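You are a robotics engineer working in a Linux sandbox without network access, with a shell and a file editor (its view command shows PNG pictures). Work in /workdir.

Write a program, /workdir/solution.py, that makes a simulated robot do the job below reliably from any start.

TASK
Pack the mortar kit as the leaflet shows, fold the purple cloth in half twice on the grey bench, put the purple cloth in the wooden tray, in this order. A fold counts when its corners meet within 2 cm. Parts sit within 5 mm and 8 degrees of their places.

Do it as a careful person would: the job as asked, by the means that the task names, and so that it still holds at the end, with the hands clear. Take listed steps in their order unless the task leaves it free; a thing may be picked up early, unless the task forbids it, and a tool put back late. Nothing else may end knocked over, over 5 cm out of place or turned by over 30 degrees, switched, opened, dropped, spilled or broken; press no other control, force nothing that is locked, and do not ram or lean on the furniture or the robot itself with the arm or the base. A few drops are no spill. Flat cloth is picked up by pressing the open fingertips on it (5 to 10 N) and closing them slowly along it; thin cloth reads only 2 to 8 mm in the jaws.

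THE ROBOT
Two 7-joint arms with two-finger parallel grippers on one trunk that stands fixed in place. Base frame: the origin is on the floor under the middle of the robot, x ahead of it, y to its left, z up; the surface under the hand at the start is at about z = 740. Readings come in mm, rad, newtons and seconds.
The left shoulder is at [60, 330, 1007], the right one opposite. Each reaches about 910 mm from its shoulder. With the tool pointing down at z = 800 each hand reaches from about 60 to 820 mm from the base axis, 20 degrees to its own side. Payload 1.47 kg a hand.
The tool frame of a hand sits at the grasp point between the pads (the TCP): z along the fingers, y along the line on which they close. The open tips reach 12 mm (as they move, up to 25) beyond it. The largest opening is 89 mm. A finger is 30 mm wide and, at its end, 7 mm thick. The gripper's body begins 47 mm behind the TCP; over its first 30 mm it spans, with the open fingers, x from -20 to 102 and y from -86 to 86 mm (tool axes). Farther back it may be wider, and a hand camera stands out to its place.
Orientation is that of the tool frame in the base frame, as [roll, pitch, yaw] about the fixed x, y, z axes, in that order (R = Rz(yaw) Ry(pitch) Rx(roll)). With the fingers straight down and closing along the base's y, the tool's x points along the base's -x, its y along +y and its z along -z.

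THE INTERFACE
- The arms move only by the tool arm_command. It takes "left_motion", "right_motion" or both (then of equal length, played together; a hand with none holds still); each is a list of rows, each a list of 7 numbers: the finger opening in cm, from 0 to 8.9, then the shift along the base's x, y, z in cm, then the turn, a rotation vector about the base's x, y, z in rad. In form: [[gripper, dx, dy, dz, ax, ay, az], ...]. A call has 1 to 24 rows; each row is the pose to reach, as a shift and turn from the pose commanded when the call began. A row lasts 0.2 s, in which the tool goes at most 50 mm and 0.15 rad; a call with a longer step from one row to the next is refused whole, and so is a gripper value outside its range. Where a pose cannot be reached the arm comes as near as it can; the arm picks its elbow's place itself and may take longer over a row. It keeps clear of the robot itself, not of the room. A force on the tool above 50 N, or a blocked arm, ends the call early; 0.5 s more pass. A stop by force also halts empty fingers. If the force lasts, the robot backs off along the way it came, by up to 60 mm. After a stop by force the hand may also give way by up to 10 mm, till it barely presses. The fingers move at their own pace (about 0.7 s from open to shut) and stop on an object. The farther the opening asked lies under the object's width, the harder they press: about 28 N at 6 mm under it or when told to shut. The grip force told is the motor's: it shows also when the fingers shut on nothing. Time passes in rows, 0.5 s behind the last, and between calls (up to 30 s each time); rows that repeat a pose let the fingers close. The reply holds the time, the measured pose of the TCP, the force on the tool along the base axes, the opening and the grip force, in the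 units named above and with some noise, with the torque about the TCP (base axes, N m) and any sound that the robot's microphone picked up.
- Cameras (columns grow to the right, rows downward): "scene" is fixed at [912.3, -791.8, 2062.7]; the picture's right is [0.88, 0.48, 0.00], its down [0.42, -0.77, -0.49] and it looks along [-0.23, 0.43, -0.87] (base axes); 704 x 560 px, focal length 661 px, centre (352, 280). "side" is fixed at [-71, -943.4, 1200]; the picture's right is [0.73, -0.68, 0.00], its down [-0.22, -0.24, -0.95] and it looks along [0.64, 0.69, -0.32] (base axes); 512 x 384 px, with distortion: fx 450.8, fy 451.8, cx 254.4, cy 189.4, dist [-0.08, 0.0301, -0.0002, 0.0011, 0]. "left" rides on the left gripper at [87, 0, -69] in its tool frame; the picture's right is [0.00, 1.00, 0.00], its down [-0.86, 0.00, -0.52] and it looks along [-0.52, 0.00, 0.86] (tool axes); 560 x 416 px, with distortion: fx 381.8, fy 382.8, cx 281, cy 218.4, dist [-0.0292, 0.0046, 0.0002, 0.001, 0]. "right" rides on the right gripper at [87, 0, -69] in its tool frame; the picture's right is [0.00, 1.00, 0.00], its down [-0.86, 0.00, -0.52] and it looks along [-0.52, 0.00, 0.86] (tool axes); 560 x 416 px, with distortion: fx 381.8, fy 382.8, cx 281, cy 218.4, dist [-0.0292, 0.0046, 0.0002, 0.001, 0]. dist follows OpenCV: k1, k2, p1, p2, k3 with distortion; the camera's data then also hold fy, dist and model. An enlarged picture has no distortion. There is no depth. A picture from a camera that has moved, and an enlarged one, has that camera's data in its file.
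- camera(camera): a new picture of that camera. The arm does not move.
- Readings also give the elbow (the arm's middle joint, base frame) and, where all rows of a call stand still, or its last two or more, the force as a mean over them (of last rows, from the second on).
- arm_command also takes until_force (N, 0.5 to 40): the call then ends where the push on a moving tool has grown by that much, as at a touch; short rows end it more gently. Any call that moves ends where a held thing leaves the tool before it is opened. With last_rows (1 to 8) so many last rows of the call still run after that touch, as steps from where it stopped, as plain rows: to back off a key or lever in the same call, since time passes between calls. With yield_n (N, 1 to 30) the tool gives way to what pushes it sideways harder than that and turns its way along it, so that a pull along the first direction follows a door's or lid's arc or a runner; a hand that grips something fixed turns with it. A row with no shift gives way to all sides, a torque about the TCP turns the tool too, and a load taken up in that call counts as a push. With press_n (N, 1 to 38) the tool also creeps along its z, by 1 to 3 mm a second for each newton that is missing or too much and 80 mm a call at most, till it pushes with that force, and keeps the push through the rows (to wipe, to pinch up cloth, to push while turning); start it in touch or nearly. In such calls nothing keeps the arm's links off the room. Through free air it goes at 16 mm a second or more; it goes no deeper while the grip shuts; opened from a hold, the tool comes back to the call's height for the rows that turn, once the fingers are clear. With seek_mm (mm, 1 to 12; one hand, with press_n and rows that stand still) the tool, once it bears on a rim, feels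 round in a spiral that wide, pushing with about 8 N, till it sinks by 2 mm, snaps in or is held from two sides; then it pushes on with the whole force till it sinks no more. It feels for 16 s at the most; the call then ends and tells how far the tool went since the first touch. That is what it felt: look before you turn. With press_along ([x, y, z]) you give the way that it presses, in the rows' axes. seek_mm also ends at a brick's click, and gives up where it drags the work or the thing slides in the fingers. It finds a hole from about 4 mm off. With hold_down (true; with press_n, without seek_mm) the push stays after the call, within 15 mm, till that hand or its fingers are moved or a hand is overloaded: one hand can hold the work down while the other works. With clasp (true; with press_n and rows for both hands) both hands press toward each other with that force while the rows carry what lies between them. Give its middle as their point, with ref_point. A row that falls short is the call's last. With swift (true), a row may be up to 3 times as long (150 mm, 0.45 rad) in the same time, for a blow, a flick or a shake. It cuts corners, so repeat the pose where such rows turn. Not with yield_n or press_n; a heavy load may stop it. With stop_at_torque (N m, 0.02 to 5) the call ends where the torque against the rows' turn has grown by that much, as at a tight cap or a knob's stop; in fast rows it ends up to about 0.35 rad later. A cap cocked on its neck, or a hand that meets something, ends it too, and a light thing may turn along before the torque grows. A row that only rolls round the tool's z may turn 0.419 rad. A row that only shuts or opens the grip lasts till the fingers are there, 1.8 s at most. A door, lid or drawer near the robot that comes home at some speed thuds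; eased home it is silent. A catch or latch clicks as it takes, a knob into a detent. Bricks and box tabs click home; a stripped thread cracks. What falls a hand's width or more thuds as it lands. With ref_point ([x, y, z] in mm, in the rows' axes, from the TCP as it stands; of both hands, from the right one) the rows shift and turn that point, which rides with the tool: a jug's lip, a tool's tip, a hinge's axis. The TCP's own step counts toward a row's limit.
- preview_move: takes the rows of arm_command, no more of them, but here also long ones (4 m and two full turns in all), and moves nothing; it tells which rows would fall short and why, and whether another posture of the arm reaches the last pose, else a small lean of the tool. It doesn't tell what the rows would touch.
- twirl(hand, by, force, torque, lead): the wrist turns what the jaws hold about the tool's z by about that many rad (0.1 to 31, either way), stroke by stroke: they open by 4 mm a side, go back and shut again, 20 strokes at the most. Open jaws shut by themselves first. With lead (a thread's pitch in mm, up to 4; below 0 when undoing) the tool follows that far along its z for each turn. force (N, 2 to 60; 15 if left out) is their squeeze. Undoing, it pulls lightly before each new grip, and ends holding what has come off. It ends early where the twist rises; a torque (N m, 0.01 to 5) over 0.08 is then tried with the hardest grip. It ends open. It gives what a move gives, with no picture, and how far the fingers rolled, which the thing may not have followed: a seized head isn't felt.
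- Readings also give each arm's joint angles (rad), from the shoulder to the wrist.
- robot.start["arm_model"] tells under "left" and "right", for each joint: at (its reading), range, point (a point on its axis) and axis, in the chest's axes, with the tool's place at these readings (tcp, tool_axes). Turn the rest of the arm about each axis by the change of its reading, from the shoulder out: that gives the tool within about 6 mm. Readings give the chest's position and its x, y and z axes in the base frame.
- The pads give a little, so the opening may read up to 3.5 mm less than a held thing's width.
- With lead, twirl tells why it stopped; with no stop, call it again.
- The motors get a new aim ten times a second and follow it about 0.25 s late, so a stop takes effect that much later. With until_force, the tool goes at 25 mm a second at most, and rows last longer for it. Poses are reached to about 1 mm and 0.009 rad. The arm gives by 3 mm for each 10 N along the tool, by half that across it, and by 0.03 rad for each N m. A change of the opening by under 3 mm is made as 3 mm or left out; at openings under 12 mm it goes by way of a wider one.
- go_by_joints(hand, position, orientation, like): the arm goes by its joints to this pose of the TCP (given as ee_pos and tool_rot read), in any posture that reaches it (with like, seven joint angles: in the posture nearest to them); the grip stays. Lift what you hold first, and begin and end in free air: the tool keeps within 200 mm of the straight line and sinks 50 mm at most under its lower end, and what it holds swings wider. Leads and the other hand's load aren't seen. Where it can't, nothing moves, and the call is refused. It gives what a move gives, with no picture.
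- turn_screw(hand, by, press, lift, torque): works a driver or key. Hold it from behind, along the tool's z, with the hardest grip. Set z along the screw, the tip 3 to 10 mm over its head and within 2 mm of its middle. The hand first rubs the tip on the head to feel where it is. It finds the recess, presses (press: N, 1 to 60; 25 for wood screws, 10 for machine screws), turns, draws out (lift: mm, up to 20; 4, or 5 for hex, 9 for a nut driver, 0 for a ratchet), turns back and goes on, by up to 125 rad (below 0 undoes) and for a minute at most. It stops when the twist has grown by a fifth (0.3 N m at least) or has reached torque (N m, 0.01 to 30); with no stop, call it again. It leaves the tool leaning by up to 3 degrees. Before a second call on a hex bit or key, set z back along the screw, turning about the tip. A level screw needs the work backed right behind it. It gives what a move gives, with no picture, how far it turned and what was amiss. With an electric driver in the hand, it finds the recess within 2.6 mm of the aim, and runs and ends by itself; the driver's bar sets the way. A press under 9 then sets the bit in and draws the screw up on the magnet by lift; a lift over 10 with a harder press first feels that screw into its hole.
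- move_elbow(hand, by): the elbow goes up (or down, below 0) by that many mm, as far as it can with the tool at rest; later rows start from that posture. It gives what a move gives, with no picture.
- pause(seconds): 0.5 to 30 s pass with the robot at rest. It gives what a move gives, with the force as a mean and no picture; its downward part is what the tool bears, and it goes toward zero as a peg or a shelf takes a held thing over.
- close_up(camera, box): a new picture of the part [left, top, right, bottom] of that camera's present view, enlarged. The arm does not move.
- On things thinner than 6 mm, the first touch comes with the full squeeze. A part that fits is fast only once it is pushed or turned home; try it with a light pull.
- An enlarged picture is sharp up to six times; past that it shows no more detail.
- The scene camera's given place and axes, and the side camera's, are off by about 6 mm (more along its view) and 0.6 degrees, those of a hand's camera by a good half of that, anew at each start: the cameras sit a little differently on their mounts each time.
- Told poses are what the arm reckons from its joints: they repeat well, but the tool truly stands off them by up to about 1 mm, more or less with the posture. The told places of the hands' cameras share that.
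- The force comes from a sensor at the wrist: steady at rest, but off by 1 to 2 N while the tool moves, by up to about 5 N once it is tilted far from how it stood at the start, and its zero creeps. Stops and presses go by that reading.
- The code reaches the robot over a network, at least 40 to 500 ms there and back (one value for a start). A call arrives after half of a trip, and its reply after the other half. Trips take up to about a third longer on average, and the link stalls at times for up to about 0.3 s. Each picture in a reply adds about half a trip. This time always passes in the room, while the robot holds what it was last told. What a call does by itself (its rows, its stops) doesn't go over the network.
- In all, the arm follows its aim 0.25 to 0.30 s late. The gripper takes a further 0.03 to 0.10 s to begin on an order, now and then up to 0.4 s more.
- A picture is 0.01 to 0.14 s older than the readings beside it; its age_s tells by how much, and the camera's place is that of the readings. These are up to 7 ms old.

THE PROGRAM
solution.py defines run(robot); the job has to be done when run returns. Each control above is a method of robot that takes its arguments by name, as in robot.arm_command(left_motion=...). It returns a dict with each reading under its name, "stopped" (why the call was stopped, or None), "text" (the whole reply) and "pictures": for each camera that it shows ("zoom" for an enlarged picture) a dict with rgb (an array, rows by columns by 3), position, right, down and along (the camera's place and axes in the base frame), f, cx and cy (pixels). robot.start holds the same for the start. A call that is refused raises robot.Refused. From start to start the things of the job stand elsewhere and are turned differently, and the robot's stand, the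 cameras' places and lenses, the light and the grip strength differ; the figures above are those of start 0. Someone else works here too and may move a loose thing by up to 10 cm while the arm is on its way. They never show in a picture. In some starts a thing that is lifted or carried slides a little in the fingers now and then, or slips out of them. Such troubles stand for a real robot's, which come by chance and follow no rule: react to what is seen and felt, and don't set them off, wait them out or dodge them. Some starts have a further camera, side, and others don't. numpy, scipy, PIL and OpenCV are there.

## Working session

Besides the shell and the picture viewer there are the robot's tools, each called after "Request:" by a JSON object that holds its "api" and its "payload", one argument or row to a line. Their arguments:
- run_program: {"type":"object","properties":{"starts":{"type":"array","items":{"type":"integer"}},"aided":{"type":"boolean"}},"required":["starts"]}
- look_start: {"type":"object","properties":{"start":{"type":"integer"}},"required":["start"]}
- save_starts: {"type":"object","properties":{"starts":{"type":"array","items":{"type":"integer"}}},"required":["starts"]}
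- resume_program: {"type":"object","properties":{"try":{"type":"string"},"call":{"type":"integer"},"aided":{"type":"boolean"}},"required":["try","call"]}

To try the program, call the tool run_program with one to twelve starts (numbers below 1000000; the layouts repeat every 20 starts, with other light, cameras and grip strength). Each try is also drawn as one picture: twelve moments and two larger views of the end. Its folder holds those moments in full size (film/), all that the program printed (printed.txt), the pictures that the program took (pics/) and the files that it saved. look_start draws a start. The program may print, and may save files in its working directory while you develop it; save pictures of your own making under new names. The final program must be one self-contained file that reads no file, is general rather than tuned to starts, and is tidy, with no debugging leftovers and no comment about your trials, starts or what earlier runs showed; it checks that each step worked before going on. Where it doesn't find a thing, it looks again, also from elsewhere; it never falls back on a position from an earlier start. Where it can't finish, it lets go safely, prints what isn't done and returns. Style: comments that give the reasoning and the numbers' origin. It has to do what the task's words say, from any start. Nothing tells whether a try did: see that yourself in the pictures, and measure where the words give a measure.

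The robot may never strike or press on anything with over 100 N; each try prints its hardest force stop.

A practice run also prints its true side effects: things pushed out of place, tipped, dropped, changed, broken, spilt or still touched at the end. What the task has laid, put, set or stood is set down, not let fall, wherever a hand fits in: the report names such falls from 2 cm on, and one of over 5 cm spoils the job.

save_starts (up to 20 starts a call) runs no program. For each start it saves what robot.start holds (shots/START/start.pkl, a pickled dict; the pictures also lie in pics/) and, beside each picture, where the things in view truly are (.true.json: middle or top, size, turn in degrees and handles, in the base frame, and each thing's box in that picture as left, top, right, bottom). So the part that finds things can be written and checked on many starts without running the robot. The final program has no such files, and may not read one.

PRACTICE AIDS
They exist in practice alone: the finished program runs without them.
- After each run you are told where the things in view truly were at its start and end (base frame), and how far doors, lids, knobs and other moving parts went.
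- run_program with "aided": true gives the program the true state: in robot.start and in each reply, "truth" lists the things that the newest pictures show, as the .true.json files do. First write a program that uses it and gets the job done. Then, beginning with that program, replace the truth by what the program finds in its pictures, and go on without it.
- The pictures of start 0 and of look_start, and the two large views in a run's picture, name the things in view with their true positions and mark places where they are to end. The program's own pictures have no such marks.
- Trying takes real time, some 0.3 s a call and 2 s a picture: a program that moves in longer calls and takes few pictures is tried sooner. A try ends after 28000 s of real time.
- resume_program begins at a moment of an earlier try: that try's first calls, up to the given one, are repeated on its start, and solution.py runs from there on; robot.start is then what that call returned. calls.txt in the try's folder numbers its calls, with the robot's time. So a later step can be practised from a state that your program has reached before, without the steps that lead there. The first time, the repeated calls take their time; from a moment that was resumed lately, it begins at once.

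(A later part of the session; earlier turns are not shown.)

```bash
cd /workdir && cat src/f_things.py; cat my/cl.sh; cat dev/hooks.py dev/chooks.py
```

```text
# ---------------------------------------------------------------------------- the things
# Long parts lie along their own x, with the handle toward +x.  The board's x runs toward the
# pockets' handle ends and its y from the scoop's pocket toward the pestle's.  Colours are
# redness and blueness against the grey bench, with wide margins round the measured ones.

def brass(red, blue):       # measured (0.23, -0.9); paler in a highlight, duller in deep shade
    return (blue < -0.3) & (red > -0.05) & (red < -0.55 * blue)


def orange(red, blue):      # the cover (0.27, -0.45)
    return (red > 0.17) & (red < 0.42) & (blue < -0.2) & (blue > -0.65)


def pale_wood(red, blue):   # the scoop (0.15, -0.3) and the tray (0.18, -0.31)
    return (red > 0.05) & (red < 0.27) & (blue < -0.14) & (blue > -0.58)


def steel(red, blue):       # the sieve (0, -0.09)
    return (np.abs(red) < 0.09) & (blue < 0.15) & (blue > -0.3)


def blue_paint(red, blue):  # the end of the brush's handle (-0.39, 0.44)
    return (red < -0.06) & (blue > 0.12)


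def brush_colour(red, blue):    # with pale wood, a yellowish ferrule and bristles
    return ((red > -0.08) & (red < 0.2) & (blue < -0.06) & (blue > -0.65)) | blue_paint(red, blue)


def board_colour(red, blue):    # brown (0.3, -0.31) with green floors (-0.21, -0.15)
    return ((red > 0.2) & (blue < -0.12) & (blue > -0.52)) | ((red < -0.12) & (blue < 0))


def purple(red, blue):      # the cloth's ground (0.58, 0.37)
    return (red > 0.35) & (blue > 0.05)


BOARD_TOP = 28.0
PESTLE_HEAD = np.array([(20, 7.3), (36.5, 11), (48, 11), (52.3, 8.7), (55, 2)])
BRUSH_TOP = [(-11, 21), (-3.5, 21), (9.5, 9), (53.5, 9)]
BRUSH_PAINT_EDGE = np.array([(31.5, -9, 13.5), (31.5, 9, 13.5)])
SCOOP_HOLLOW = contour([(-48, 12), (-13, 12), (-6, 8), (-4.5, 0)], 17)[:-1]
BOARD_LINES = [
    contour([(-106.3, 88), (106.3, 88)], BOARD_TOP),
    ring(30.7, BOARD_TOP, (-66.6, 49.6)),
    contour([(-57.1, 13.2), (57.1, 13.2)], BOARD_TOP, (37.5, 52.6)),
    contour([(-57.3, 22.3), (9.2, 22.3), (9.2, 10.7), (57.3, 10.7)], BOARD_TOP, (8.0, -9.3)),
    contour([(-51.7, 16.7), (1.7, 16.7), (1.7, 8.7), (51.7, 8.7)], BOARD_TOP, (17.5, -62.3))]
TRAY_RIM = [(-130, 104), (-127, 110), (-121, 112.5), (121, 112.5), (127, 110), (130, 104)]
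SHAPES = {
    "board": Shape(BOARD_LINES, [], BOARD_LINES, board_colour, 360),
    "tray": Shape([contour(TRAY_RIM, 28)], [block(TRAY_RIM, 0, 28)], [], pale_wood, 180),
    "mortar": Shape([ring(28, 45), ring(23, 45)], [drum(28, 1, 45)], [ring(28, 45), ring(23.3, 45)], brass, 0),
    "sieve": Shape([ring(28, 28), ring(18.5, 28)], [drum(28, 13, 28)],
                   [ring(28, 28), ring(19.3, 28), ring(18, 26.5)], steel, 0),
    "cover": Shape([ring(28, 12)], [drum(28, 7, 12.5)], [ring(7, 29)], orange, 0),
    "pestle": Shape([contour(np.r_[PESTLE_HEAD[::-1] * [-1, 1], PESTLE_HEAD], 11)],
                    [octagonal(PESTLE_HEAD), octagonal(PESTLE_HEAD * [-1, 1]), octagonal([(-21, 7.3), (21, 7.3)])],
                    [], brass, 180),
    "brush": Shape([contour([(-53.5, 14.5), (-11, 15), *BRUSH_TOP], 11)],
                   [block([(9, 9), (53.5, 9)], 1, 13), block(BRUSH_TOP[:3], 0, 14),
                    block([(-53.5, 14.5), (-10, 15)], 2, 12)], [contour(BRUSH_TOP, 14), BRUSH_PAINT_EDGE],
                   brush_colour, 360, (None, blue_paint)),
    "scoop": Shape([contour([(-49, 15), (0, 15), (0, 7), (50, 7)], 12)],
                   [block([(-49, 15), (0, 15)], 2, 16), block([(-1, 7), (50, 7)], 2, 13)],
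                   [SCOOP_HOLLOW], pale_wood, 360, (pale_wood, pale_wood)),
}


class Thing:
    """Where a thing stands, and how well that fits the pictures."""

    def __init__(self, name, place, yaw, score=1.0):
        self.name, self.shape, self.place, self.yaw, self.score = name, SHAPES[name], place, yaw, score

    def world(self, points):
        return self.place + spin(self.yaw).apply(points)

    def own(self, points):
        return spin(-self.yaw).apply(points - self.place)

    def covers(self, point, margin=0.0):
        border = self.shape.plan[0][:, :2].astype(np.float32)
        return cv2.pointPolygonTest(border, tuple(self.own(point)[:2]), True) > -margin

    def top_points(self):
        """Points all over its footprint, at the height of its top."""
        points = np.r_[self.shape.inside, dotted(self.shape.plan[0], 4.0)[0]]
        points[:, 2] = self.shape.height
        return self.world(points)

    def refitted(self, views, reach, rise=0.0):
        """The best pose in the views within reach of this one; rise frees the height as well."""
        degrees = np.degrees(1 / self.shape.radius)

        def posed(q):
            return self.place + q[:3], spin(self.yaw + q[3] * degrees)

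        q, score = fit(self.shape, views, posed, [reach, reach, rise, reach if self.shape.period else 0])
        share = self.shape.colour_share(views, *posed(q))
        return Thing(self.name, self.place + q[:3], self.yaw + q[3] * degrees, score * min(1.0, share / 0.6))


def candidates(name, views, low, high, base=BENCH):
    """Fitted poses of a thing between two corners, the best first."""
    shape = SHAPES[name]
    grid = Grid(np.array(low[:2]) - shape.radius, np.array(high[:2]) + shape.radius, 2.0 if shape.radius < 80 else 3.0)
    found = [Thing(name, place, yaw).refitted(views, 4.0) for place, yaw in spot(shape, views, grid, base)]
    return sorted(found, key=lambda thing: -thing.score)


CLOTH_GRID = Grid((200, -720), (950, 520), 1.0)
HEM = 13.0      # the purple strip between each short edge of the cloth and its dark band


class Outline:
    """A level rectangle with the axes ahead and left, and the sides depth and length along them."""

    def __init__(self, centre, yaw, depth, length):
        self.centre, self.yaw, self.depth, self.length = centre, yaw, depth, length
        self.ahead, self.left = heading(yaw), heading(yaw + 90)


class Cloth(Outline):
    """The cloth as seen from above, however it is folded.

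    corners: near right, far right, far left and near left.
    square: the share of its hull that the corners' quadrangle takes up, 0.95 with its wavy hems.
    whole: whether the views showed all four corners and a little round them.
    """

    def __init__(self, mask, ground, seen, z, yaw):
        self.ground, self.seen = ground, seen
        self.points = CLOTH_GRID.place(np.argwhere(mask), z)
        hull = cv2.convexHull(self.points[:, :2].astype(np.float32))
        yaw = wrap(cv2.minAreaRect(hull)[2], yaw, 90)
        diagonals = np.array([heading(yaw + turn) for turn in (-135, -45, 45, 135)])
        self.corners = c = self.points[(self.points @ diagonals.T).argmax(0)]
        across, along = (c[1] + c[2] - c[0] - c[3]) / 2, (c[2] + c[3] - c[0] - c[1]) / 2
        super().__init__(c.mean(0), azimuth(along) - 90, np.cross(across, unit(along))[2], np.linalg.norm(along))
        self.square = self.depth * self.length / cv2.contourArea(hull)
        around = CLOTH_GRID.cell(c[:, None] + 8 * diagonals).reshape(-1, 2).T
        self.whole = bool(ndimage.map_coordinates(seen, around, order=0).all())

    def edge(self, through, out):
        """Where the outline crosses the line through a point in the direction out, a finger wide."""
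        offsets = self.points - through
        lane = np.abs(offsets @ np.cross(UP, out)) < 15
        return through + out * np.percentile(offsets[lane] @ out, 99.8)

    def has_moved(self, view):
        """Whether a later view differs in a patch over 20 wide, more than raised edges seem to shift."""
        rgb, seen = view.chart(CLOTH_GRID, self.centre[2])
        differs = (purple(*tint(rgb)) != self.ground) & seen & self.seen
        return ndimage.distance_transform_edt(differs).max() > 10

    def hem_ends(self, view, back):
        """How far the top layer and the longest layer reach past the far left corner, `back` behind it.

        Going out from the middle, the top layer shows its purple ground, its dark band and its hem.
        """
        way, lane = np.arange(-110, 15, 0.5), back + np.arange(-3, 4)
        points = self.corners[2] + UP * 3 + way[:, None, None] * self.left - lane[:, None] * self.ahead
        rgb = cv2.remap(view.rgb, view.project(points).astype(np.float32), None, cv2.INTER_LINEAR).mean(axis=1)
        changes = way[np.flatnonzero(np.diff(ndimage.median_filter(purple(*tint(rgb)), 5)))]
        return (changes[1] + HEM, changes[-1]) if len(changes) >= 3 else (0.0, 0.0)


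def find_cloth(views, z=BENCH + 2, yaw=0.0):
    """The cloth in the views, or None.  All its colours are bluer than bench and wood by 0.3 or more."""
    votes, cover = np.zeros(CLOTH_GRID.shape + (2,)), np.zeros(CLOTH_GRID.shape + (1,))
    for view in views:
        rgb, seen = view.chart(CLOTH_GRID, z)
        votes += np.dstack(tint(rgb)) * seen[..., None]
        cover += seen[..., None]
    red, blue = np.moveaxis(votes / np.maximum(cover, 1), -1, 0)
    ground = purple(red, blue)
    labels, count = ndimage.label(ndimage.binary_opening((blue > 0.16) | ground))
    # The brush's handle is blue too, but only the cloth has purple.  Deep shade can hide the dark
    # band, so a piece as small as a stretch of the hem counts.
    sizes = np.bincount(labels[ground], minlength=count + 1)
    mask = ndimage.binary_fill_holes((sizes > 400)[labels] & (labels > 0))
    return Cloth(mask, ground, cover[..., 0] > 0, z, yaw) if mask.any() else None

#!/bin/bash
# compact cloth log of a run
for d in /workdir/runs/$1_start*; do echo "== ${d##*start} $(grep -cE 'STOP' $d/log.txt) stops, $(grep -cE 'NONE|NOT FOUND|seated False' $d/log.txt) misses; moved $(grep has_moved $d/log.txt | awk '{printf "%.0f ", $3}') exp $(grep 'hem_ends 18' $d/log.txt | awk '{printf "%s ", $4}') nip $(grep ' nip ' $d/log.txt | awk '{printf "%s ", $3}') slow $(grep SLOW $d/log.txt | awk '{printf "%s:%s ", $2,$3}')"; grep SPREAD $d/log.txt | sed -E 's/.*size ([0-9]+ [0-9]+).*SPREAD ([0-9]+ \[\[.*\]\]).*/   \1 S\2/' | tr -d ',' | uniq; done
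# ---- development hooks (never in the final program)
import pickle,time
def log(*a):
    with open('log.txt','a') as f: print(*[np.round(x,1).tolist() if isinstance(x,np.ndarray) else round(x,2) if isinstance(x,float) else x for x in a],file=f)
SHOTS=[0]; TRUTH={}
def look_saved(self,hand,tag=''):
    r=self.robot.camera(camera=hand); p=r['pictures'][hand]; T={t['name']:t for t in r.get('truth',[])}; TRUTH.update(T)
    import inspect; tag=tag or inspect.stack()[1].function
    name=f'v{SHOTS[0]:03d}_{tag}'; SHOTS[0]+=1
    cv2.imwrite(name+'.png',np.asarray(p['rgb'])[:,:,::-1])
    pickle.dump(dict(pic={k:v for k,v in p.items() if k!='rgb'},hand=hand,mount=self.camera[hand].mount,white=self.camera[hand].white,tip=self.tip(hand),rot=self.rotation(hand).as_quat(),width=self.width(hand),truth=T,t=self.state['t']),open(name+'.pkl','wb'))
    v=View(p,self.camera[hand],self.tip(hand),self.rotation(hand),self.width(hand)); v.name=name; return v
Arms.look=look_saved
_play=Arms.play
def play_logged(self,paths,**o):
    why=_play(self,paths,**o)
    if why and 'as much as was asked' not in why: log('STOP',self.state['t'],why[:100],*[(h,self.tip(h).round().tolist(),np.round(paths[h][-1][:4]).tolist(),np.round(self.state[h+'_joint angles'],1).tolist()) for h in paths])
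    return why
Arms.play=play_logged
NAMES=dict(mortar='brass mortar',sieve='cup sieve',cover='knobbed cover',pestle='brass pestle',brush='small brush',scoop='powder scoop',board='kit board',tray='wooden tray')
def err(t):
    T=TRUTH.get(NAMES[t.name])
    if not T: return t.name,t.place,t.yaw,t.score
    return t.name,'err',t.place-at_height(T['centre'],T['foot_top_z'][0]),float(wrap(t.yaw-T['yaw'],0,t.shape.period if t.name!='tray' else 90)) if t.shape.period else 0,'z',T['foot_top_z'][0],'tilt',T['tilt'],'score',t.score
def traced(cls,name,show=lambda self,r,*a:()):
    f=getattr(cls,name)
    def g(self,*a,**k):
        r=f(self,*a,**k); log(round(self.arms.state['t']),name,*show(self,r,*a)); return r
    setattr(cls,name,g)
traced(Scene,'find',lambda s,r,n,*a:err(s.things[n]) if r else (n,'NOT FOUND'))
traced(Packer,'measure_board',lambda s,r:(*err(s.things['board']),s.arms.camera['left'].mount[:3]))
traced(Packer,'pick',lambda s,r,p:(p.name,r,s.arms.now('left')[3],s.arms.width('left')))
traced(Packer,'in_hand',lambda s,r,p,o,tw,v:('slide',spin(-s.arms.now('left')[3]).apply(r[0]-v.tip)-o,*err(Thing(p.name,r[0],azimuth(r[1].apply([1,0,0]))))) if r else ('NONE',*err(p)))
traced(Packer,'move_board',lambda s,r,b:err(b))
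traced(Packer,'seated',lambda s,r,p:(r,p.place-s.seat(p.name).place) if p.place[2]>741 else ())
_go=Arms.go
def go_logged(self,goals,*a,**k):
    r=_go(self,goals,*a,**k)
    if k.get('until_force'): log('   touch',*[self.tip(h) for h in goals],bool(r))
    return r
Arms.go=go_logged
def spread(C): return round(max(np.linalg.norm(a-b) for a in C for b in C))
def cloth_truth(yaw):
    C=np.array(TRUTH['purple cloth']['own_corners']); return C,spin(-yaw).apply(C[:3]-C[3]).round().astype(int).tolist()
def show_see(s,r,*a):
    o=['seen',r.centre[:2],'yaw',r.yaw,'size',round(r.depth),round(r.length),'sq',float(r.square)]
    if 'purple cloth' not in TRUTH: return o
    C,rel=cloth_truth(r.yaw)
    if r.depth>200: return o+['err',(r.corners-C)[:,:2].round().astype(int).tolist()]
    if r.length>270: return o+['gaps',(C[1]-C[0]).astype(int).tolist(),(C[2]-C[3]).astype(int).tolist(),'err',(r.corners[1:3]-[(C[0]+C[1])/2,(C[2]+C[3])/2])[:,:2].round().astype(int).tolist()]
    return o+['SPREAD',spread(C),rel,'err',spin(-r.yaw).apply(r.corners[2]-C.mean(0))[:2],'nose',float((r.edge(r.corners[2]-r.ahead*62,-r.left)-C.mean(0))@r.left)]
traced(Folder,'see',show_see)
traced(Folder,'pinch',lambda s,r,c,p,*a:([s.arms.width(h) for h in p],))
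traced(Folder,'nip',lambda s,r,*a:(s.arms.width('right'),np.array(s.arms.state['right_joint angles'])))
traced(Folder,'strip_place',lambda s,r,c:(r[:2],'from',c.centre[:2],'front',s.scene.front))
traced(Folder,'even_up',lambda s,r,*a:(r,))
traced(Packer,'check_all',lambda s,r:())
traced(Scene,'let_go',lambda s,r:())
_hm=Cloth.has_moved
def hm(self,view):
    rgb,seen=view.chart(CLOTH_GRID,self.centre[2]); d=(purple(*tint(rgb))!=self.ground)&seen&self.seen
    r=_hm(self,view); log('   has_moved',bool(r),float(ndimage.distance_transform_edt(d).max())); return r
Cloth.has_moved=hm
_he=Cloth.hem_ends
def he(self,view,back):
    r=_he(self,view,back); log('   hem_ends',back,'exposure',float(r[1]-r[0])); return r
Cloth.hem_ends=he
_play2=Arms.play
def play_slow(self,paths,**o):
    t=self.state['t']; j={h:np.round(self.state[h+'_joint angles'],2).tolist() for h in paths}; r=_play2(self,paths,**o); n=max(map(len,paths.values()))
    if not o and self.state['t']-t>0.35*n+3.5: log('SLOW',round(t),round(self.state['t']-t,1),n,j,[np.round(self.state[h+'_joint angles'],2).tolist() for h in paths])
    return r
Arms.play=play_slow
```

```bash
cd /workdir && cat src/*.py > solution.py && python -c "import ast;ast.parse(open('solution.py').read())" && python -m pyflakes solution.py 2>/dev/null; wc solution.py
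```

```text
 1552  9761 78881 solution.py
```

Request:
{"api": "run_program", "payload": {
  "starts": [100,101,102,103,104,105,106,107,108,109,110,111]
}}

```text
start 100: the program ran to its end; ended at 511 s after 235 calls; force stops 0; side effects: none; picture: runs/048_start100/film.png
truly, at the start (base frame, mm): brass mortar middle [434.0, 241.0, 762.0], turned 142.0 degrees; cup sieve middle [331.0, 285.0, 754.0], turned 136.0 degrees; knobbed cover middle [491.0, 107.0, 754.0], turned -13.0 degrees; brass pestle middle [478.0, 424.0, 751.0], turned -36.0 degrees; small brush middle [374.0, 84.0, 747.0], turned -93.0 degrees; powder scoop middle [374.0, -205.0, 748.0], turned -124.0 degrees; purple cloth middle [615.0, -169.0, 741.0], its own corners [[456.0, -346.0, 741.0], [739.0, -363.0, 741.0], [767.0, -1.0, 741.0], [484.0, 17.0, 741.0]], 100% lying open; grey bench top [670.0, -150.0, 740.0], turned -90.0 degrees; wipe tray top [592.0, -495.0, 745.0], turned -97.0 degrees; wooden tray middle [592.0, -495.0, 755.0], turned -97.0 degrees; kit board middle [637.0, 178.0, 754.0], turned -90.0 degrees
truly, at the end (base frame, mm): brass mortar middle [687.0, 244.0, 774.0], turned 144.0 degrees; cup sieve middle [687.0, 245.0, 797.0], turned 136.0 degrees; knobbed cover middle [687.0, 246.0, 818.0], turned -12.0 degrees; brass pestle middle [689.0, 140.0, 770.0], turned -88.0 degrees; small brush middle [629.0, 169.0, 770.0], turned -90.0 degrees; powder scoop middle [576.0, 159.0, 771.0], turned -90.0 degrees; purple cloth middle [589.0, -494.0, 750.0], its own corners [[665.0, -415.0, 758.0], [659.0, -410.0, 754.0], [662.0, -410.0, 748.0], [661.0, -416.0, 746.0]], 27% lying open; grey bench top [670.0, -150.0, 740.0], turned -90.0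 degrees; wipe tray top [592.0, -495.0, 745.0], turned -97.0 degrees; wooden tray middle [592.0, -495.0, 755.0], turned -97.0 degrees
The job is done.

start 101: the program ran to its end; ended at 495 s after 223 calls; force stops 0; side effects: none; picture: runs/048_start101/film.png
truly, at the start (base frame, mm): brass mortar middle [526.0, 528.0, 762.0], turned -14.0 degrees; cup sieve middle [450.0, 276.0, 754.0], turned 8.0 degrees; knobbed cover middle [378.0, 105.0, 754.0], turned 73.0 degrees; brass pestle middle [371.0, 436.0, 751.0], turned -60.0 degrees; small brush middle [315.0, 214.0, 747.0], turned 116.0 degrees; powder scoop middle [346.0, -62.0, 748.0], turned -166.0 degrees; purple cloth middle [565.0, -69.0, 741.0], its own corners [[407.0, -245.0, 741.0], [689.0, -263.0, 741.0], [717.0, 100.0, 741.0], [434.0, 117.0, 741.0]], 100% lying open; grey bench top [620.0, -50.0, 740.0], turned -90.0 degrees; wipe tray top [612.0, -449.0, 745.0], turned -116.0 degrees; kit board middle [587.0, 278.0, 754.0], turned -90.0 degrees
truly, at the end (base frame, mm): brass mortar middle [636.0, 345.0, 774.0], turned -13.0 degrees; cup sieve middle [637.0, 344.0, 797.0], turned -68.0 degrees; knobbed cover middle [637.0, 345.0, 818.0], turned 73.0 degrees; brass pestle middle [640.0, 238.0, 770.0], turned -90.0 degrees; small brush middle [577.0, 271.0, 770.0], turned -90.0 degrees; powder scoop middle [524.0, 261.0, 771.0], turned -90.0 degrees; purple cloth middle [614.0, -448.0, 750.0], its own corners [[714.0, -400.0, 755.0], [711.0, -399.0, 752.0], [713.0, -398.0, 748.0], [709.0, -402.0, 746.0]], 27% lying open; grey bench top [620.0, -50.0, 740.0], turned -90.0 degrees; wipe tray top [612.0, -449.0, 745.0], turned -116.0 degrees; wooden tray middle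 [612.0, -449.0, 755.0], turned -116.0 degrees; kit board middle [587.0, 278.0, 754.0], turned -90.0 degrees
The job is done.

start 102: the program ran to its end; ended at 508 s after 227 calls; force stops 0; side effects: none; picture: runs/048_start102/film.png
truly, at the start (base frame, mm): brass mortar middle [296.0, 172.0, 762.0], turned 19.0 degrees; cup sieve middle [429.0, 230.0, 754.0], turned 85.0 degrees; knobbed cover middle [347.0, -221.0, 754.0], turned 115.0 degrees; brass pestle middle [515.0, 376.0, 751.0], turned -141.0 degrees; small brush middle [414.0, 101.0, 747.0], turned 119.0 degrees; powder scoop middle [347.0, -5.0, 748.0], turned -15.0 degrees; purple cloth middle [588.0, -151.0, 741.0], its own corners [[432.0, -329.0, 741.0], [714.0, -343.0, 741.0], [738.0, 19.0, 741.0], [455.0, 33.0, 741.0]], 100% lying open; grey bench top [620.0, -150.0, 740.0], turned -90.0 degrees; wipe tray top [535.0, -525.0, 745.0], turned -110.0 degrees; kit board middle [587.0, 178.0, 754.0], turned -90.0 degrees; kit leaflet middle [826.0, 257.0, 873.0], turned -101.0 degrees; wooden tray middle [535.0, -525.0, 755.0], turned -110.0 degrees
truly, at the end (base frame, mm): brass mortar middle [637.0, 244.0, 774.0], turned 19.0 degrees; cup sieve middle [637.0, 244.0, 797.0], turned 85.0 degrees; knobbed cover middle [637.0, 244.0, 818.0], turned 115.0 degrees; brass pestle middle [641.0, 138.0, 770.0], turned 90.0 degrees; small brush middle [579.0, 170.0, 770.0], turned -91.0 degrees; powder scoop middle [524.0, 160.0, 771.0], turned -90.0 degrees; purple cloth middle [538.0, -524.0, 750.0], its own corners [[629.0, -461.0, 755.0], [627.0, -462.0, 751.0], [631.0, -464.0, 748.0], [628.0, -471.0, 746.0]], 28% lying open; grey bench top [620.0, -150.0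, 740.0], turned -90.0 degrees; wipe tray top [535.0, -525.0, 745.0], turned -110.0 degrees; wooden tray middle [535.0, -525.0, 755.0], turned -110.0 degrees; kit board middle [587.0, 178.0, 754.0], turned -90.0 degrees
The job is done.

start 103: the program ran to its end; ended at 589 s after 243 calls; force stops 0; side effects: none; picture: runs/048_start103/film.png
truly, at the start (base frame, mm): brass mortar middle [375.0, 322.0, 762.0], turned 92.0 degrees; cup sieve middle [344.0, 179.0, 754.0], turned 82.0 degrees; knobbed cover middle [440.0, 198.0, 754.0], turned 95.0 degrees; brass pestle middle [414.0, 492.0, 751.0], turned 23.0 degrees; small brush middle [299.0, 288.0, 747.0], turned -96.0 degrees; powder scoop middle [352.0, -54.0, 748.0], turned 166.0 degrees; purple cloth middle [565.0, -69.0, 741.0], its own corners [[406.0, -246.0, 741.0], [689.0, -263.0, 741.0], [717.0, 99.0, 741.0], [434.0, 117.0, 741.0]], 100% lying open; grey bench top [620.0, -50.0, 740.0], turned -90.0 degrees; wipe tray top [592.0, -436.0, 745.0], turned -105.0 degrees; kit board middle [587.0, 278.0, 754.0], turned -90.0 degrees; wooden tray middle [592.0, -436.0, 755.0], turned -105.0 degrees
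truly, at the end (base frame, mm): brass mortar middle [638.0, 344.0, 774.0], turned 92.0 degrees; cup sieve middle [637.0, 344.0, 797.0], turned 85.0 degrees; knobbed cover middle [637.0, 344.0, 818.0], turned 95.0 degrees; brass pestle middle [641.0, 239.0, 770.0], turned -90.0 degrees; small brush middle [579.0, 269.0, 770.0], turned -90.0 degrees; powder scoop middle [525.0, 260.0, 771.0], turned -90.0 degrees; purple cloth middle [582.0, -420.0, 750.0], its own corners [[660.0, -351.0, 756.0], [657.0, -351.0, 751.0], [658.0, -344.0, 762.0], [657.0, -344.0, 746.0]], 28% lying open; grey bench top [620.0, -50.0, 740.0], turned -90.0 degrees; wipe tray top [592.0, -436.0, 745.0], turned -105.0 degrees; wooden tray middle [592.0, -436.0, 755.0], turned -105.0 degrees; kit board middle [587.0, 278.0, 754.0], turned -90.0 degrees
The job is done.

start 104: the program ran to its end; ended at 474 s after 226 calls; force stops 0; side effects: none; picture: runs/048_start104/film.png
truly, at the start (base frame, mm): brass mortar middle [533.0, 458.0, 762.0], turned 109.0 degrees; cup sieve middle [337.0, 235.0, 754.0], turned -91.0 degrees; knobbed cover middle [378.0, 127.0, 754.0], turned -105.0 degrees; brass pestle middle [368.0, 399.0, 751.0], turned 16.0 degrees; small brush middle [279.0, 122.0, 747.0], turned 77.0 degrees; powder scoop middle [337.0, -7.0, 748.0], turned 92.0 degrees; purple cloth middle [531.0, -132.0, 741.0], its own corners [[360.0, -297.0, 741.0], [640.0, -333.0, 741.0], [694.0, 25.0, 741.0], [413.0, 63.0, 741.0]], 100% lying open; grey bench top [570.0, -100.0, 740.0], turned -90.0 degrees; wipe tray top [475.0, -450.0, 745.0], turned -80.0 degrees; kit board middle [537.0, 228.0, 754.0], turned -90.0 degrees; wooden tray middle [475.0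, -450.0, 755.0], turned -80.0 degrees
truly, at the end (base frame, mm): brass mortar middle [587.0, 294.0, 774.0], turned 109.0 degrees; cup sieve middle [587.0, 294.0, 797.0], turned -90.0 degrees; knobbed cover middle [587.0, 294.0, 818.0], turned -104.0 degrees; brass pestle middle [590.0, 189.0, 770.0], turned -90.0 degrees; small brush middle [529.0, 220.0, 770.0], turned -90.0 degrees; powder scoop middle [476.0, 210.0, 771.0], turned -90.0 degrees; purple cloth middle [469.0, -445.0, 750.0], its own corners [[514.0, -343.0, 754.0], [513.0, -346.0, 750.0], [519.0, -345.0, 748.0], [519.0, -352.0, 746.0]], 28% lying open; grey bench top [570.0, -100.0, 740.0], turned -90.0 degrees; wipe tray top [467.0, -448.0, 745.0], turned -77.0 degrees; wooden tray middle [467.0, -448.0, 755.0], turned -77.0 degrees; kit board middle [537.0, 228.0, 754.0], turned -90.0 degrees
The job is done.

start 105: the program ran to its end; ended at 596 s after 243 calls; force stops 0; side effects: none; picture: runs/048_start105/film.png
truly, at the start (base frame, mm): brass mortar middle [502.0, 554.0, 762.0], turned 138.0 degrees; cup sieve middle [370.0, 390.0, 754.0], turned 82.0 degrees; knobbed cover middle [381.0, 518.0, 754.0], turned -54.0 degrees; brass pestle middle [275.0, 330.0, 751.0], turned -92.0 degrees; small brush middle [412.0, 248.0, 747.0], turned -106.0 degrees; powder scoop middle [337.0, 135.0, 748.0], turned 90.0 degrees; purple cloth middle [591.0, 18.0, 741.0], its own corners [[435.0, -160.0, 741.0], [718.0, -174.0, 741.0], [741.0, 189.0, 741.0], [458.0, 202.0, 741.0]], 100% lying open; grey bench top [620.0, 0.0, 740.0], turned -90.0 degrees; wipe tray top [550.0, -375.0, 745.0], turned -71.0 degrees; kit board middle [587.0, 328.0, 754.0], turned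 -90.0 degrees
truly, at the end (base frame, mm): brass mortar middle [637.0, 394.0, 774.0], turned 138.0 degrees; cup sieve middle [636.0, 394.0, 797.0], turned 79.0 degrees; knobbed cover middle [637.0, 394.0, 818.0], turned -54.0 degrees; brass pestle middle [640.0, 289.0, 770.0], turned 90.0 degrees; small brush middle [577.0, 319.0, 770.0], turned -90.0 degrees; powder scoop middle [525.0, 310.0, 771.0], turned -90.0 degrees; purple cloth middle [550.0, -379.0, 751.0], its own corners [[583.0, -272.0, 755.0], [584.0, -277.0, 749.0], [587.0, -276.0, 748.0], [589.0, -284.0, 746.0]], 27% lying open; grey bench top [620.0, 0.0, 740.0], turned -90.0 degrees; wipe tray top [550.0, -375.0, 745.0], turned -71.0 degrees; wooden tray middle [550.0, -375.0, 755.0], turned -71.0 degrees; kit board middle [587.0, 328.0, 754.0], turned -90.0 degrees; kit leaflet middle [804.0, 410.0, 873.0], turned -85.0 degrees
The job is done.

start 106: the program ran to its end; ended at 478 s after 227 calls; force stops 0; side effects: none; picture: runs/048_start106/film.png
truly, at the start (base frame, mm): brass mortar middle [443.0, 528.0, 762.0], turned 106.0 degrees; cup sieve middle [362.0, 335.0, 754.0], turned 52.0 degrees; knobbed cover middle [364.0, 215.0, 754.0], turned 81.0 degrees; brass pestle middle [261.0, 411.0, 751.0], turned 87.0 degrees; small brush middle [271.0, 239.0, 747.0], turned -108.0 degrees; powder scoop middle [305.0, 0.0, 748.0], turned 89.0 degrees; purple cloth middle [527.0, -30.0, 741.0], its own corners [[366.0, -204.0, 741.0], [648.0, -226.0, 741.0], [682.0, 136.0, 741.0], [399.0, 158.0, 741.0]], 100% lying open; grey bench top [570.0, 0.0, 740.0], turned -90.0 degrees; wipe tray top [541.0, -392.0, 745.0], turned -88.0 degrees; kit board middle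 [537.0, 328.0, 754.0], turned -90.0 degrees; wooden tray middle [541.0, -392.0, 755.0], turned -88.0 degrees
truly, at the end (base frame, mm): brass mortar middle [587.0, 394.0, 774.0], turned 105.0 degrees; cup sieve middle [587.0, 395.0, 797.0], turned 53.0 degrees; knobbed cover middle [588.0, 394.0, 818.0], turned 81.0 degrees; brass pestle middle [591.0, 288.0, 770.0], turned -90.0 degrees; small brush middle [528.0, 319.0, 770.0], turned -90.0 degrees; powder scoop middle [475.0, 310.0, 771.0], turned -90.0 degrees; purple cloth middle [545.0, -390.0, 750.0], its own corners [[612.0, -304.0, 757.0], [610.0, -303.0, 751.0], [612.0, -301.0, 748.0], [611.0, -307.0, 746.0]], 27% lying open; grey bench top [570.0, 0.0, 740.0], turned -90.0 degrees; wipe tray top [541.0, -392.0, 745.0], turned -88.0 degrees; wooden tray middle [541.0, -392.0, 755.0], turned -88.0 degrees; kit board middle [537.0, 328.0, 754.0], turned -90.0 degrees
The job is done.

start 107: the program ran to its end; ended at 462 s after 224 calls; force stops 0; side effects: none; picture: runs/048_start107/film.png
truly, at the start (base frame, mm): brass mortar middle [309.0, 228.0, 762.0], turned 92.0 degrees; cup sieve middle [442.0, 260.0, 754.0], turned 84.0 degrees; knobbed cover middle [431.0, 102.0, 754.0], turned -87.0 degrees; brass pestle middle [436.0, 386.0, 751.0], turned 132.0 degrees; small brush middle [330.0, 129.0, 747.0], turned 37.0 degrees; powder scoop middle [330.0, -78.0, 748.0], turned 135.0 degrees; purple cloth middle [565.0, -119.0, 741.0], its own corners [[407.0, -295.0, 741.0], [689.0, -313.0, 741.0], [717.0, 50.0, 741.0], [434.0, 67.0, 741.0]], 100% lying open; grey bench top [620.0, -100.0, 740.0], turned -90.0 degrees; wipe tray top [501.0, -491.0, 745.0],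 turned -64.0 degrees; kit board middle [587.0, 228.0, 754.0], turned -90.0 degrees
truly, at the end (base frame, mm): brass mortar middle [637.0, 294.0, 774.0], turned 95.0 degrees; cup sieve middle [637.0, 293.0, 797.0], turned 24.0 degrees; knobbed cover middle [637.0, 294.0, 818.0], turned -87.0 degrees; brass pestle middle [640.0, 189.0, 770.0], turned 90.0 degrees; small brush middle [579.0, 220.0, 770.0], turned -90.0 degrees; powder scoop middle [525.0, 211.0, 771.0], turned -90.0 degrees; purple cloth middle [496.0, -491.0, 750.0], its own corners [[522.0, -390.0, 758.0], [510.0, -386.0, 753.0], [515.0, -379.0, 748.0], [516.0, -384.0, 746.0]], 28% lying open; grey bench top [620.0, -100.0, 740.0], turned -90.0 degrees; wipe tray top [501.0, -491.0, 745.0], turned -64.0 degrees; wooden tray middle [501.0, -491.0, 755.0], turned -64.0 degrees; kit board middle [587.0, 228.0, 754.0], turned -90.0 degrees
The job is done.

start 108: the program ran to its end; ended at 470 s after 225 calls; force stops 0; side effects: none; picture: runs/048_start108/film.png
truly, at the start (base frame, mm): brass mortar middle [469.0, 489.0, 762.0], turned 50.0 degrees; cup sieve middle [410.0, 322.0, 754.0], turned 80.0 degrees; knobbed cover middle [425.0, 239.0, 754.0], turned 88.0 degrees; brass pestle middle [389.0, 463.0, 751.0], turned -92.0 degrees; small brush middle [337.0, 242.0, 747.0], turned 85.0 degrees; powder scoop middle [335.0, 117.0, 748.0], turned -145.0 degrees; purple cloth middle [578.0, -1.0, 741.0], its own corners [[412.0, -170.0, 741.0], [693.0, -200.0, 741.0], [738.0, 160.0, 741.0], [456.0, 191.0, 741.0]], 100% lying open; grey bench top [620.0, 0.0, 740.0], turned -90.0 degrees; wipe tray top [612.0, -380.0, 745.0], turned -97.0 degrees; kit board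 middle [587.0, 328.0, 754.0], turned -90.0 degrees; wooden tray middle [612.0, -380.0, 755.0], turned -97.0 degrees; kit leaflet middle [844.0, 398.0, 873.0], turned -91.0 degrees
truly, at the end (base frame, mm): brass mortar middle [637.0, 395.0, 774.0], turned 51.0 degrees; cup sieve middle [637.0, 395.0, 797.0], turned 80.0 degrees; knobbed cover middle [637.0, 394.0, 818.0], turned 88.0 degrees; brass pestle middle [640.0, 292.0, 770.0], turned 90.0 degrees; small brush middle [579.0, 319.0, 770.0], turned -90.0 degrees; powder scoop middle [525.0, 308.0, 771.0], turned -90.0 degrees; purple cloth middle [604.0, -380.0, 750.0], its own corners [[679.0, -303.0, 757.0], [675.0, -297.0, 752.0], [678.0, -296.0, 748.0], [676.0, -301.0, 746.0]], 28% lying open; grey bench top [620.0, 0.0, 740.0], turned -90.0 degrees; wipe tray top [612.0, -380.0, 745.0], turned -97.0 degrees; wooden tray middle [612.0, -380.0, 755.0], turned -97.0 degrees; kit board middle [587.0, 328.0, 754.0], turned -90.0 degrees
The job is done.

start 109: the program ran to its end; ended at 475 s after 243 calls; force stops 0; side effects: none; picture: runs/048_start109/film.png
truly, at the start (base frame, mm): brass mortar middle [372.0, 303.0, 762.0], turned 136.0 degrees; cup sieve middle [449.0, 218.0, 754.0], turned 92.0 degrees; knobbed cover middle [430.0, 101.0, 754.0], turned 107.0 degrees; brass pestle middle [331.0, 64.0, 751.0], turned -134.0 degrees; small brush middle [325.0, 182.0, 747.0], turned -137.0 degrees; powder scoop middle [343.0, -82.0, 748.0], turned -172.0 degrees; purple cloth middle [566.0, -169.0, 741.0], its own corners [[407.0, -345.0, 741.0], [689.0, -363.0, 741.0], [717.0, 0.0, 741.0], [434.0, 17.0, 741.0]], 100% lying open; grey bench top [620.0, -150.0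, 740.0], turned -90.0 degrees; wipe tray top [432.0, -495.0, 745.0], turned -95.0 degrees; kit board middle [587.0, 178.0, 754.0], turned -90.0 degrees; wooden tray middle [432.0, -495.0, 755.0], turned -95.0 degrees
truly, at the end (base frame, mm): brass mortar middle [638.0, 245.0, 774.0], turned 136.0 degrees; cup sieve middle [637.0, 244.0, 797.0], turned 17.0 degrees; knobbed cover middle [637.0, 245.0, 818.0], turned 107.0 degrees; brass pestle middle [640.0, 140.0, 770.0], turned -90.0 degrees; small brush middle [579.0, 169.0, 770.0], turned -90.0 degrees; powder scoop middle [526.0, 160.0, 771.0], turned -90.0 degrees; purple cloth middle [427.0, -499.0, 750.0], its own corners [[493.0, -412.0, 756.0], [491.0, -412.0, 753.0], [496.0, -412.0, 748.0], [496.0, -420.0, 746.0]], 27% lying open; grey bench top [620.0, -150.0, 740.0], turned -90.0 degrees; wipe tray top [432.0, -495.0, 745.0], turned -95.0 degrees; wooden tray middle [432.0, -495.0, 755.0], turned -95.0 degrees; kit board middle [587.0, 178.0, 754.0], turned -90.0 degrees
The job is done.

start 110: the program ran to its end; ended at 478 s after 235 calls; force stops 0; side effects: none; picture: runs/048_start110/film.png
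truly, at the start (base frame, mm): brass mortar middle [491.0, 503.0, 762.0], turned 29.0 degrees; cup sieve middle [357.0, 312.0, 754.0], turned -93.0 degrees; knobbed cover middle [399.0, 228.0, 754.0], turned 104.0 degrees; brass pestle middle [344.0, 501.0, 751.0], turned -179.0 degrees; small brush middle [277.0, 216.0, 747.0], turned -86.0 degrees; powder scoop middle [311.0, 83.0, 748.0], turned 82.0 degrees; purple cloth middle [524.0, -45.0, 741.0], its own corners [[366.0, -222.0, 741.0], [649.0, -238.0, 741.0], [675.0, 124.0, 741.0], [393.0, 140.0, 741.0]], 100% lying open; grey bench top [570.0, -50.0, 740.0], turned -90.0 degrees; wipe tray top [448.0, -407.0, 745.0], turned -102.0 degrees; kit board middle [537.0, 278.0, 754.0], turned -90.0 degrees; wooden tray middle [448.0, -407.0, 755.0], turned -102.0 degrees
truly, at the end (base frame, mm): brass mortar middle [587.0, 344.0, 774.0], turned 29.0 degrees; cup sieve middle [587.0, 345.0, 797.0], turned -94.0 degrees; knobbed cover middle [586.0, 345.0, 818.0], turned 104.0 degrees; brass pestle middle [589.0, 240.0, 770.0], turned 90.0 degrees; small brush middle [528.0, 269.0, 770.0], turned -91.0 degrees; powder scoop middle [475.0, 260.0, 771.0], turned -90.0 degrees; purple cloth middle [451.0, -406.0, 750.0], its own corners [[533.0, -332.0, 756.0], [532.0, -333.0, 752.0], [536.0, -334.0, 748.0], [534.0, -341.0, 746.0]], 27% lying open; grey bench top [570.0, -50.0, 740.0], turned -90.0 degrees; wipe tray top [448.0, -407.0, 745.0], turned -102.0 degrees; wooden tray middle [448.0, -407.0, 755.0], turned -102.0 degrees; kit board middle [537.0, 278.0, 754.0], turned -90.0 degrees
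The job is done.

start 111: the program ran to its end; ended at 495 s after 234 calls; force stops 0; side effects: none; picture: runs/048_start111/film.png
truly, at the start (base frame, mm): brass mortar middle [505.0, 438.0, 762.0], turned -14.0 degrees; cup sieve middle [451.0, 250.0, 754.0], turned 93.0 degrees; knobbed cover middle [494.0, 169.0, 754.0], turned 78.0 degrees; brass pestle middle [390.0, 366.0, 751.0], turned 113.0 degrees; small brush middle [383.0, 151.0, 747.0], turned -135.0 degrees; powder scoop middle [375.0, -72.0, 748.0], turned -90.0 degrees; purple cloth middle [626.0, -127.0, 741.0], its own corners [[454.0, -291.0, 741.0], [735.0, -329.0, 741.0], [789.0, 30.0, 741.0], [508.0, 68.0, 741.0]], 100% lying open; grey bench top [670.0, -100.0, 740.0], turned -90.0 degrees; wipe tray top [521.0, -460.0, 745.0], turned -89.0 degrees; kit board middle [637.0, 228.0, 754.0], turned -90.0 degrees; wooden tray middle [521.0, -460.0, 755.0], turned -89.0 degrees
truly, at the end (base frame, mm): brass mortar middle [687.0, 294.0, 774.0], turned -14.0 degrees; cup sieve middle [687.0, 294.0, 797.0], turned 93.0 degrees; knobbed cover middle [687.0, 295.0, 818.0], turned 78.0 degrees; brass pestle middle [690.0, 190.0, 770.0], turned 91.0 degrees; small brush middle [629.0, 219.0, 770.0], turned -90.0 degrees; powder scoop middle [576.0, 210.0, 771.0], turned -90.0 degrees; purple cloth middle [527.0, -458.0, 750.0], its own corners [[596.0, -371.0, 756.0], [594.0, -372.0, 752.0], [595.0, -370.0, 748.0], [594.0, -376.0, 746.0]], 27% lying open; grey bench top [670.0, -100.0, 740.0], turned -90.0 degrees; wipe tray top [521.0, -460.0, 745.0], turned -89.0 degrees; wooden tray middle [521.0, -460.0, 755.0], turned -89.0 degrees; kit board middle [637.0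, 228.0, 754.0], turned -90.0 degrees
The job is done.
```

```bash
cd /workdir && ls runs/048_start100 runs/048_start100/film; ls runs/048_start100/pics | head -60 | tr '\n' ' '; head -c 1500 runs/048_start100/calls.txt
```

```text
runs/048_start100:
calls.txt
film
film.png
pics
printed.txt
solution.py

runs/048_start100/film:
00_0s.png
01_19s.png
02_80s.png
03_99s.png
04_128s.png
05_157s.png
06_198s.png
07_244s.png
08_305s.png
09_364s.png
10_453s.png
11_511s.png
000_left.json 000_left.png 000_right.json 000_right.png 000_scene.json 000_scene.png 000_side.json 000_side.png 005_right.json 005_right.png 007_right.json 007_right.png 010_right.json 010_right.png 012_right.json 012_right.png 015_right.json 015_right.png 019_left.json 019_left.png 021_left.json 021_left.png 024_left.json 024_left.png 026_left.json 026_left.png 029_left.json 029_left.png 033_left.json 033_left.png 037_left.json 037_left.png 041_left.json 041_left.png 049_left.json 049_left.png 057_left.json 057_left.png 059_left.json 059_left.png 062_left.json 062_left.png 069_left.json 069_left.png 076_left.json 076_left.png 079_left.json 079_left.png 081_left.json 081_left.png 088_left.json 088_left.png 095_left.json 095_left.png 098_left.json 098_left.png 100_left.json 100_left.png 107_left.json 107_left.png 1 2.0 s go_by_joints
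2 4.9 s go_by_joints
3 5.8 s arm_command
4 6.1 s camera
5 8.3 s arm_command
6 8.5 s camera
7 12.0 s arm_command
8 12.2 s camera
9 15.7 s arm_command
10 15.9 s camera
11 18.6 s arm_command
12 18.8 s camera
13 30.1 s go_by_joints
14 31.0 s arm_command
15 31.2 s camera
16 33.5 s arm_command
17 33.7 s camera
18 37.1 s arm_command
19 37.4 s camera
20 40.8 s arm_command
21 41.0 s camera
22 43.7 s arm_command
23 43.9 s camera
24 79.5 s arm_command
25 80.6 s arm_command
26 80.8 s camera
27 86.5 s arm_command
28 87.8 s arm_command
29 88.0 s camera
30 94.1 s arm_command
31 95.4 s arm_command
32 95.6 s camera
33 97.2 s arm_command
34 99.1 s arm_command
35 100.0 s arm_command
36 102.2 s arm_command
37 106.1 s arm_command
38 106.3 s camera
39 108.1 s arm_command
40 112.7 s arm_command
41 114.6 s arm_command
42 116.0 s arm_command
43 119.3 s arm_command
44 119.5 s camera
45 123.0 s arm_command
46 123.2 s camera
47 127.5 s arm_command
48 127.8 s camera
49 130.2 s arm_command
50 132.0 s arm_command
51 132.9 s arm_command
52 135.5 s arm_command
53 140.5 s arm_command
54 140.8 s camera
55 142.5 s arm_command
56 146.6 s arm_command
57 148.5 s arm_command
58 149.8 s arm_command
59 153.2 s arm_command
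60 153.4 s camera
61 156.9 s arm_command
62 157.1 s camera
63 161.0 s arm_command
64 161.2 s camera
65 163.1 s arm_command
66 164.6 s arm_command
67 165.5 s arm_command
68 167.7 s arm_command
69 172.3 s arm_command
70 172.5 s camera
71 174.1 s arm_command
72 177.2 s arm_command
```

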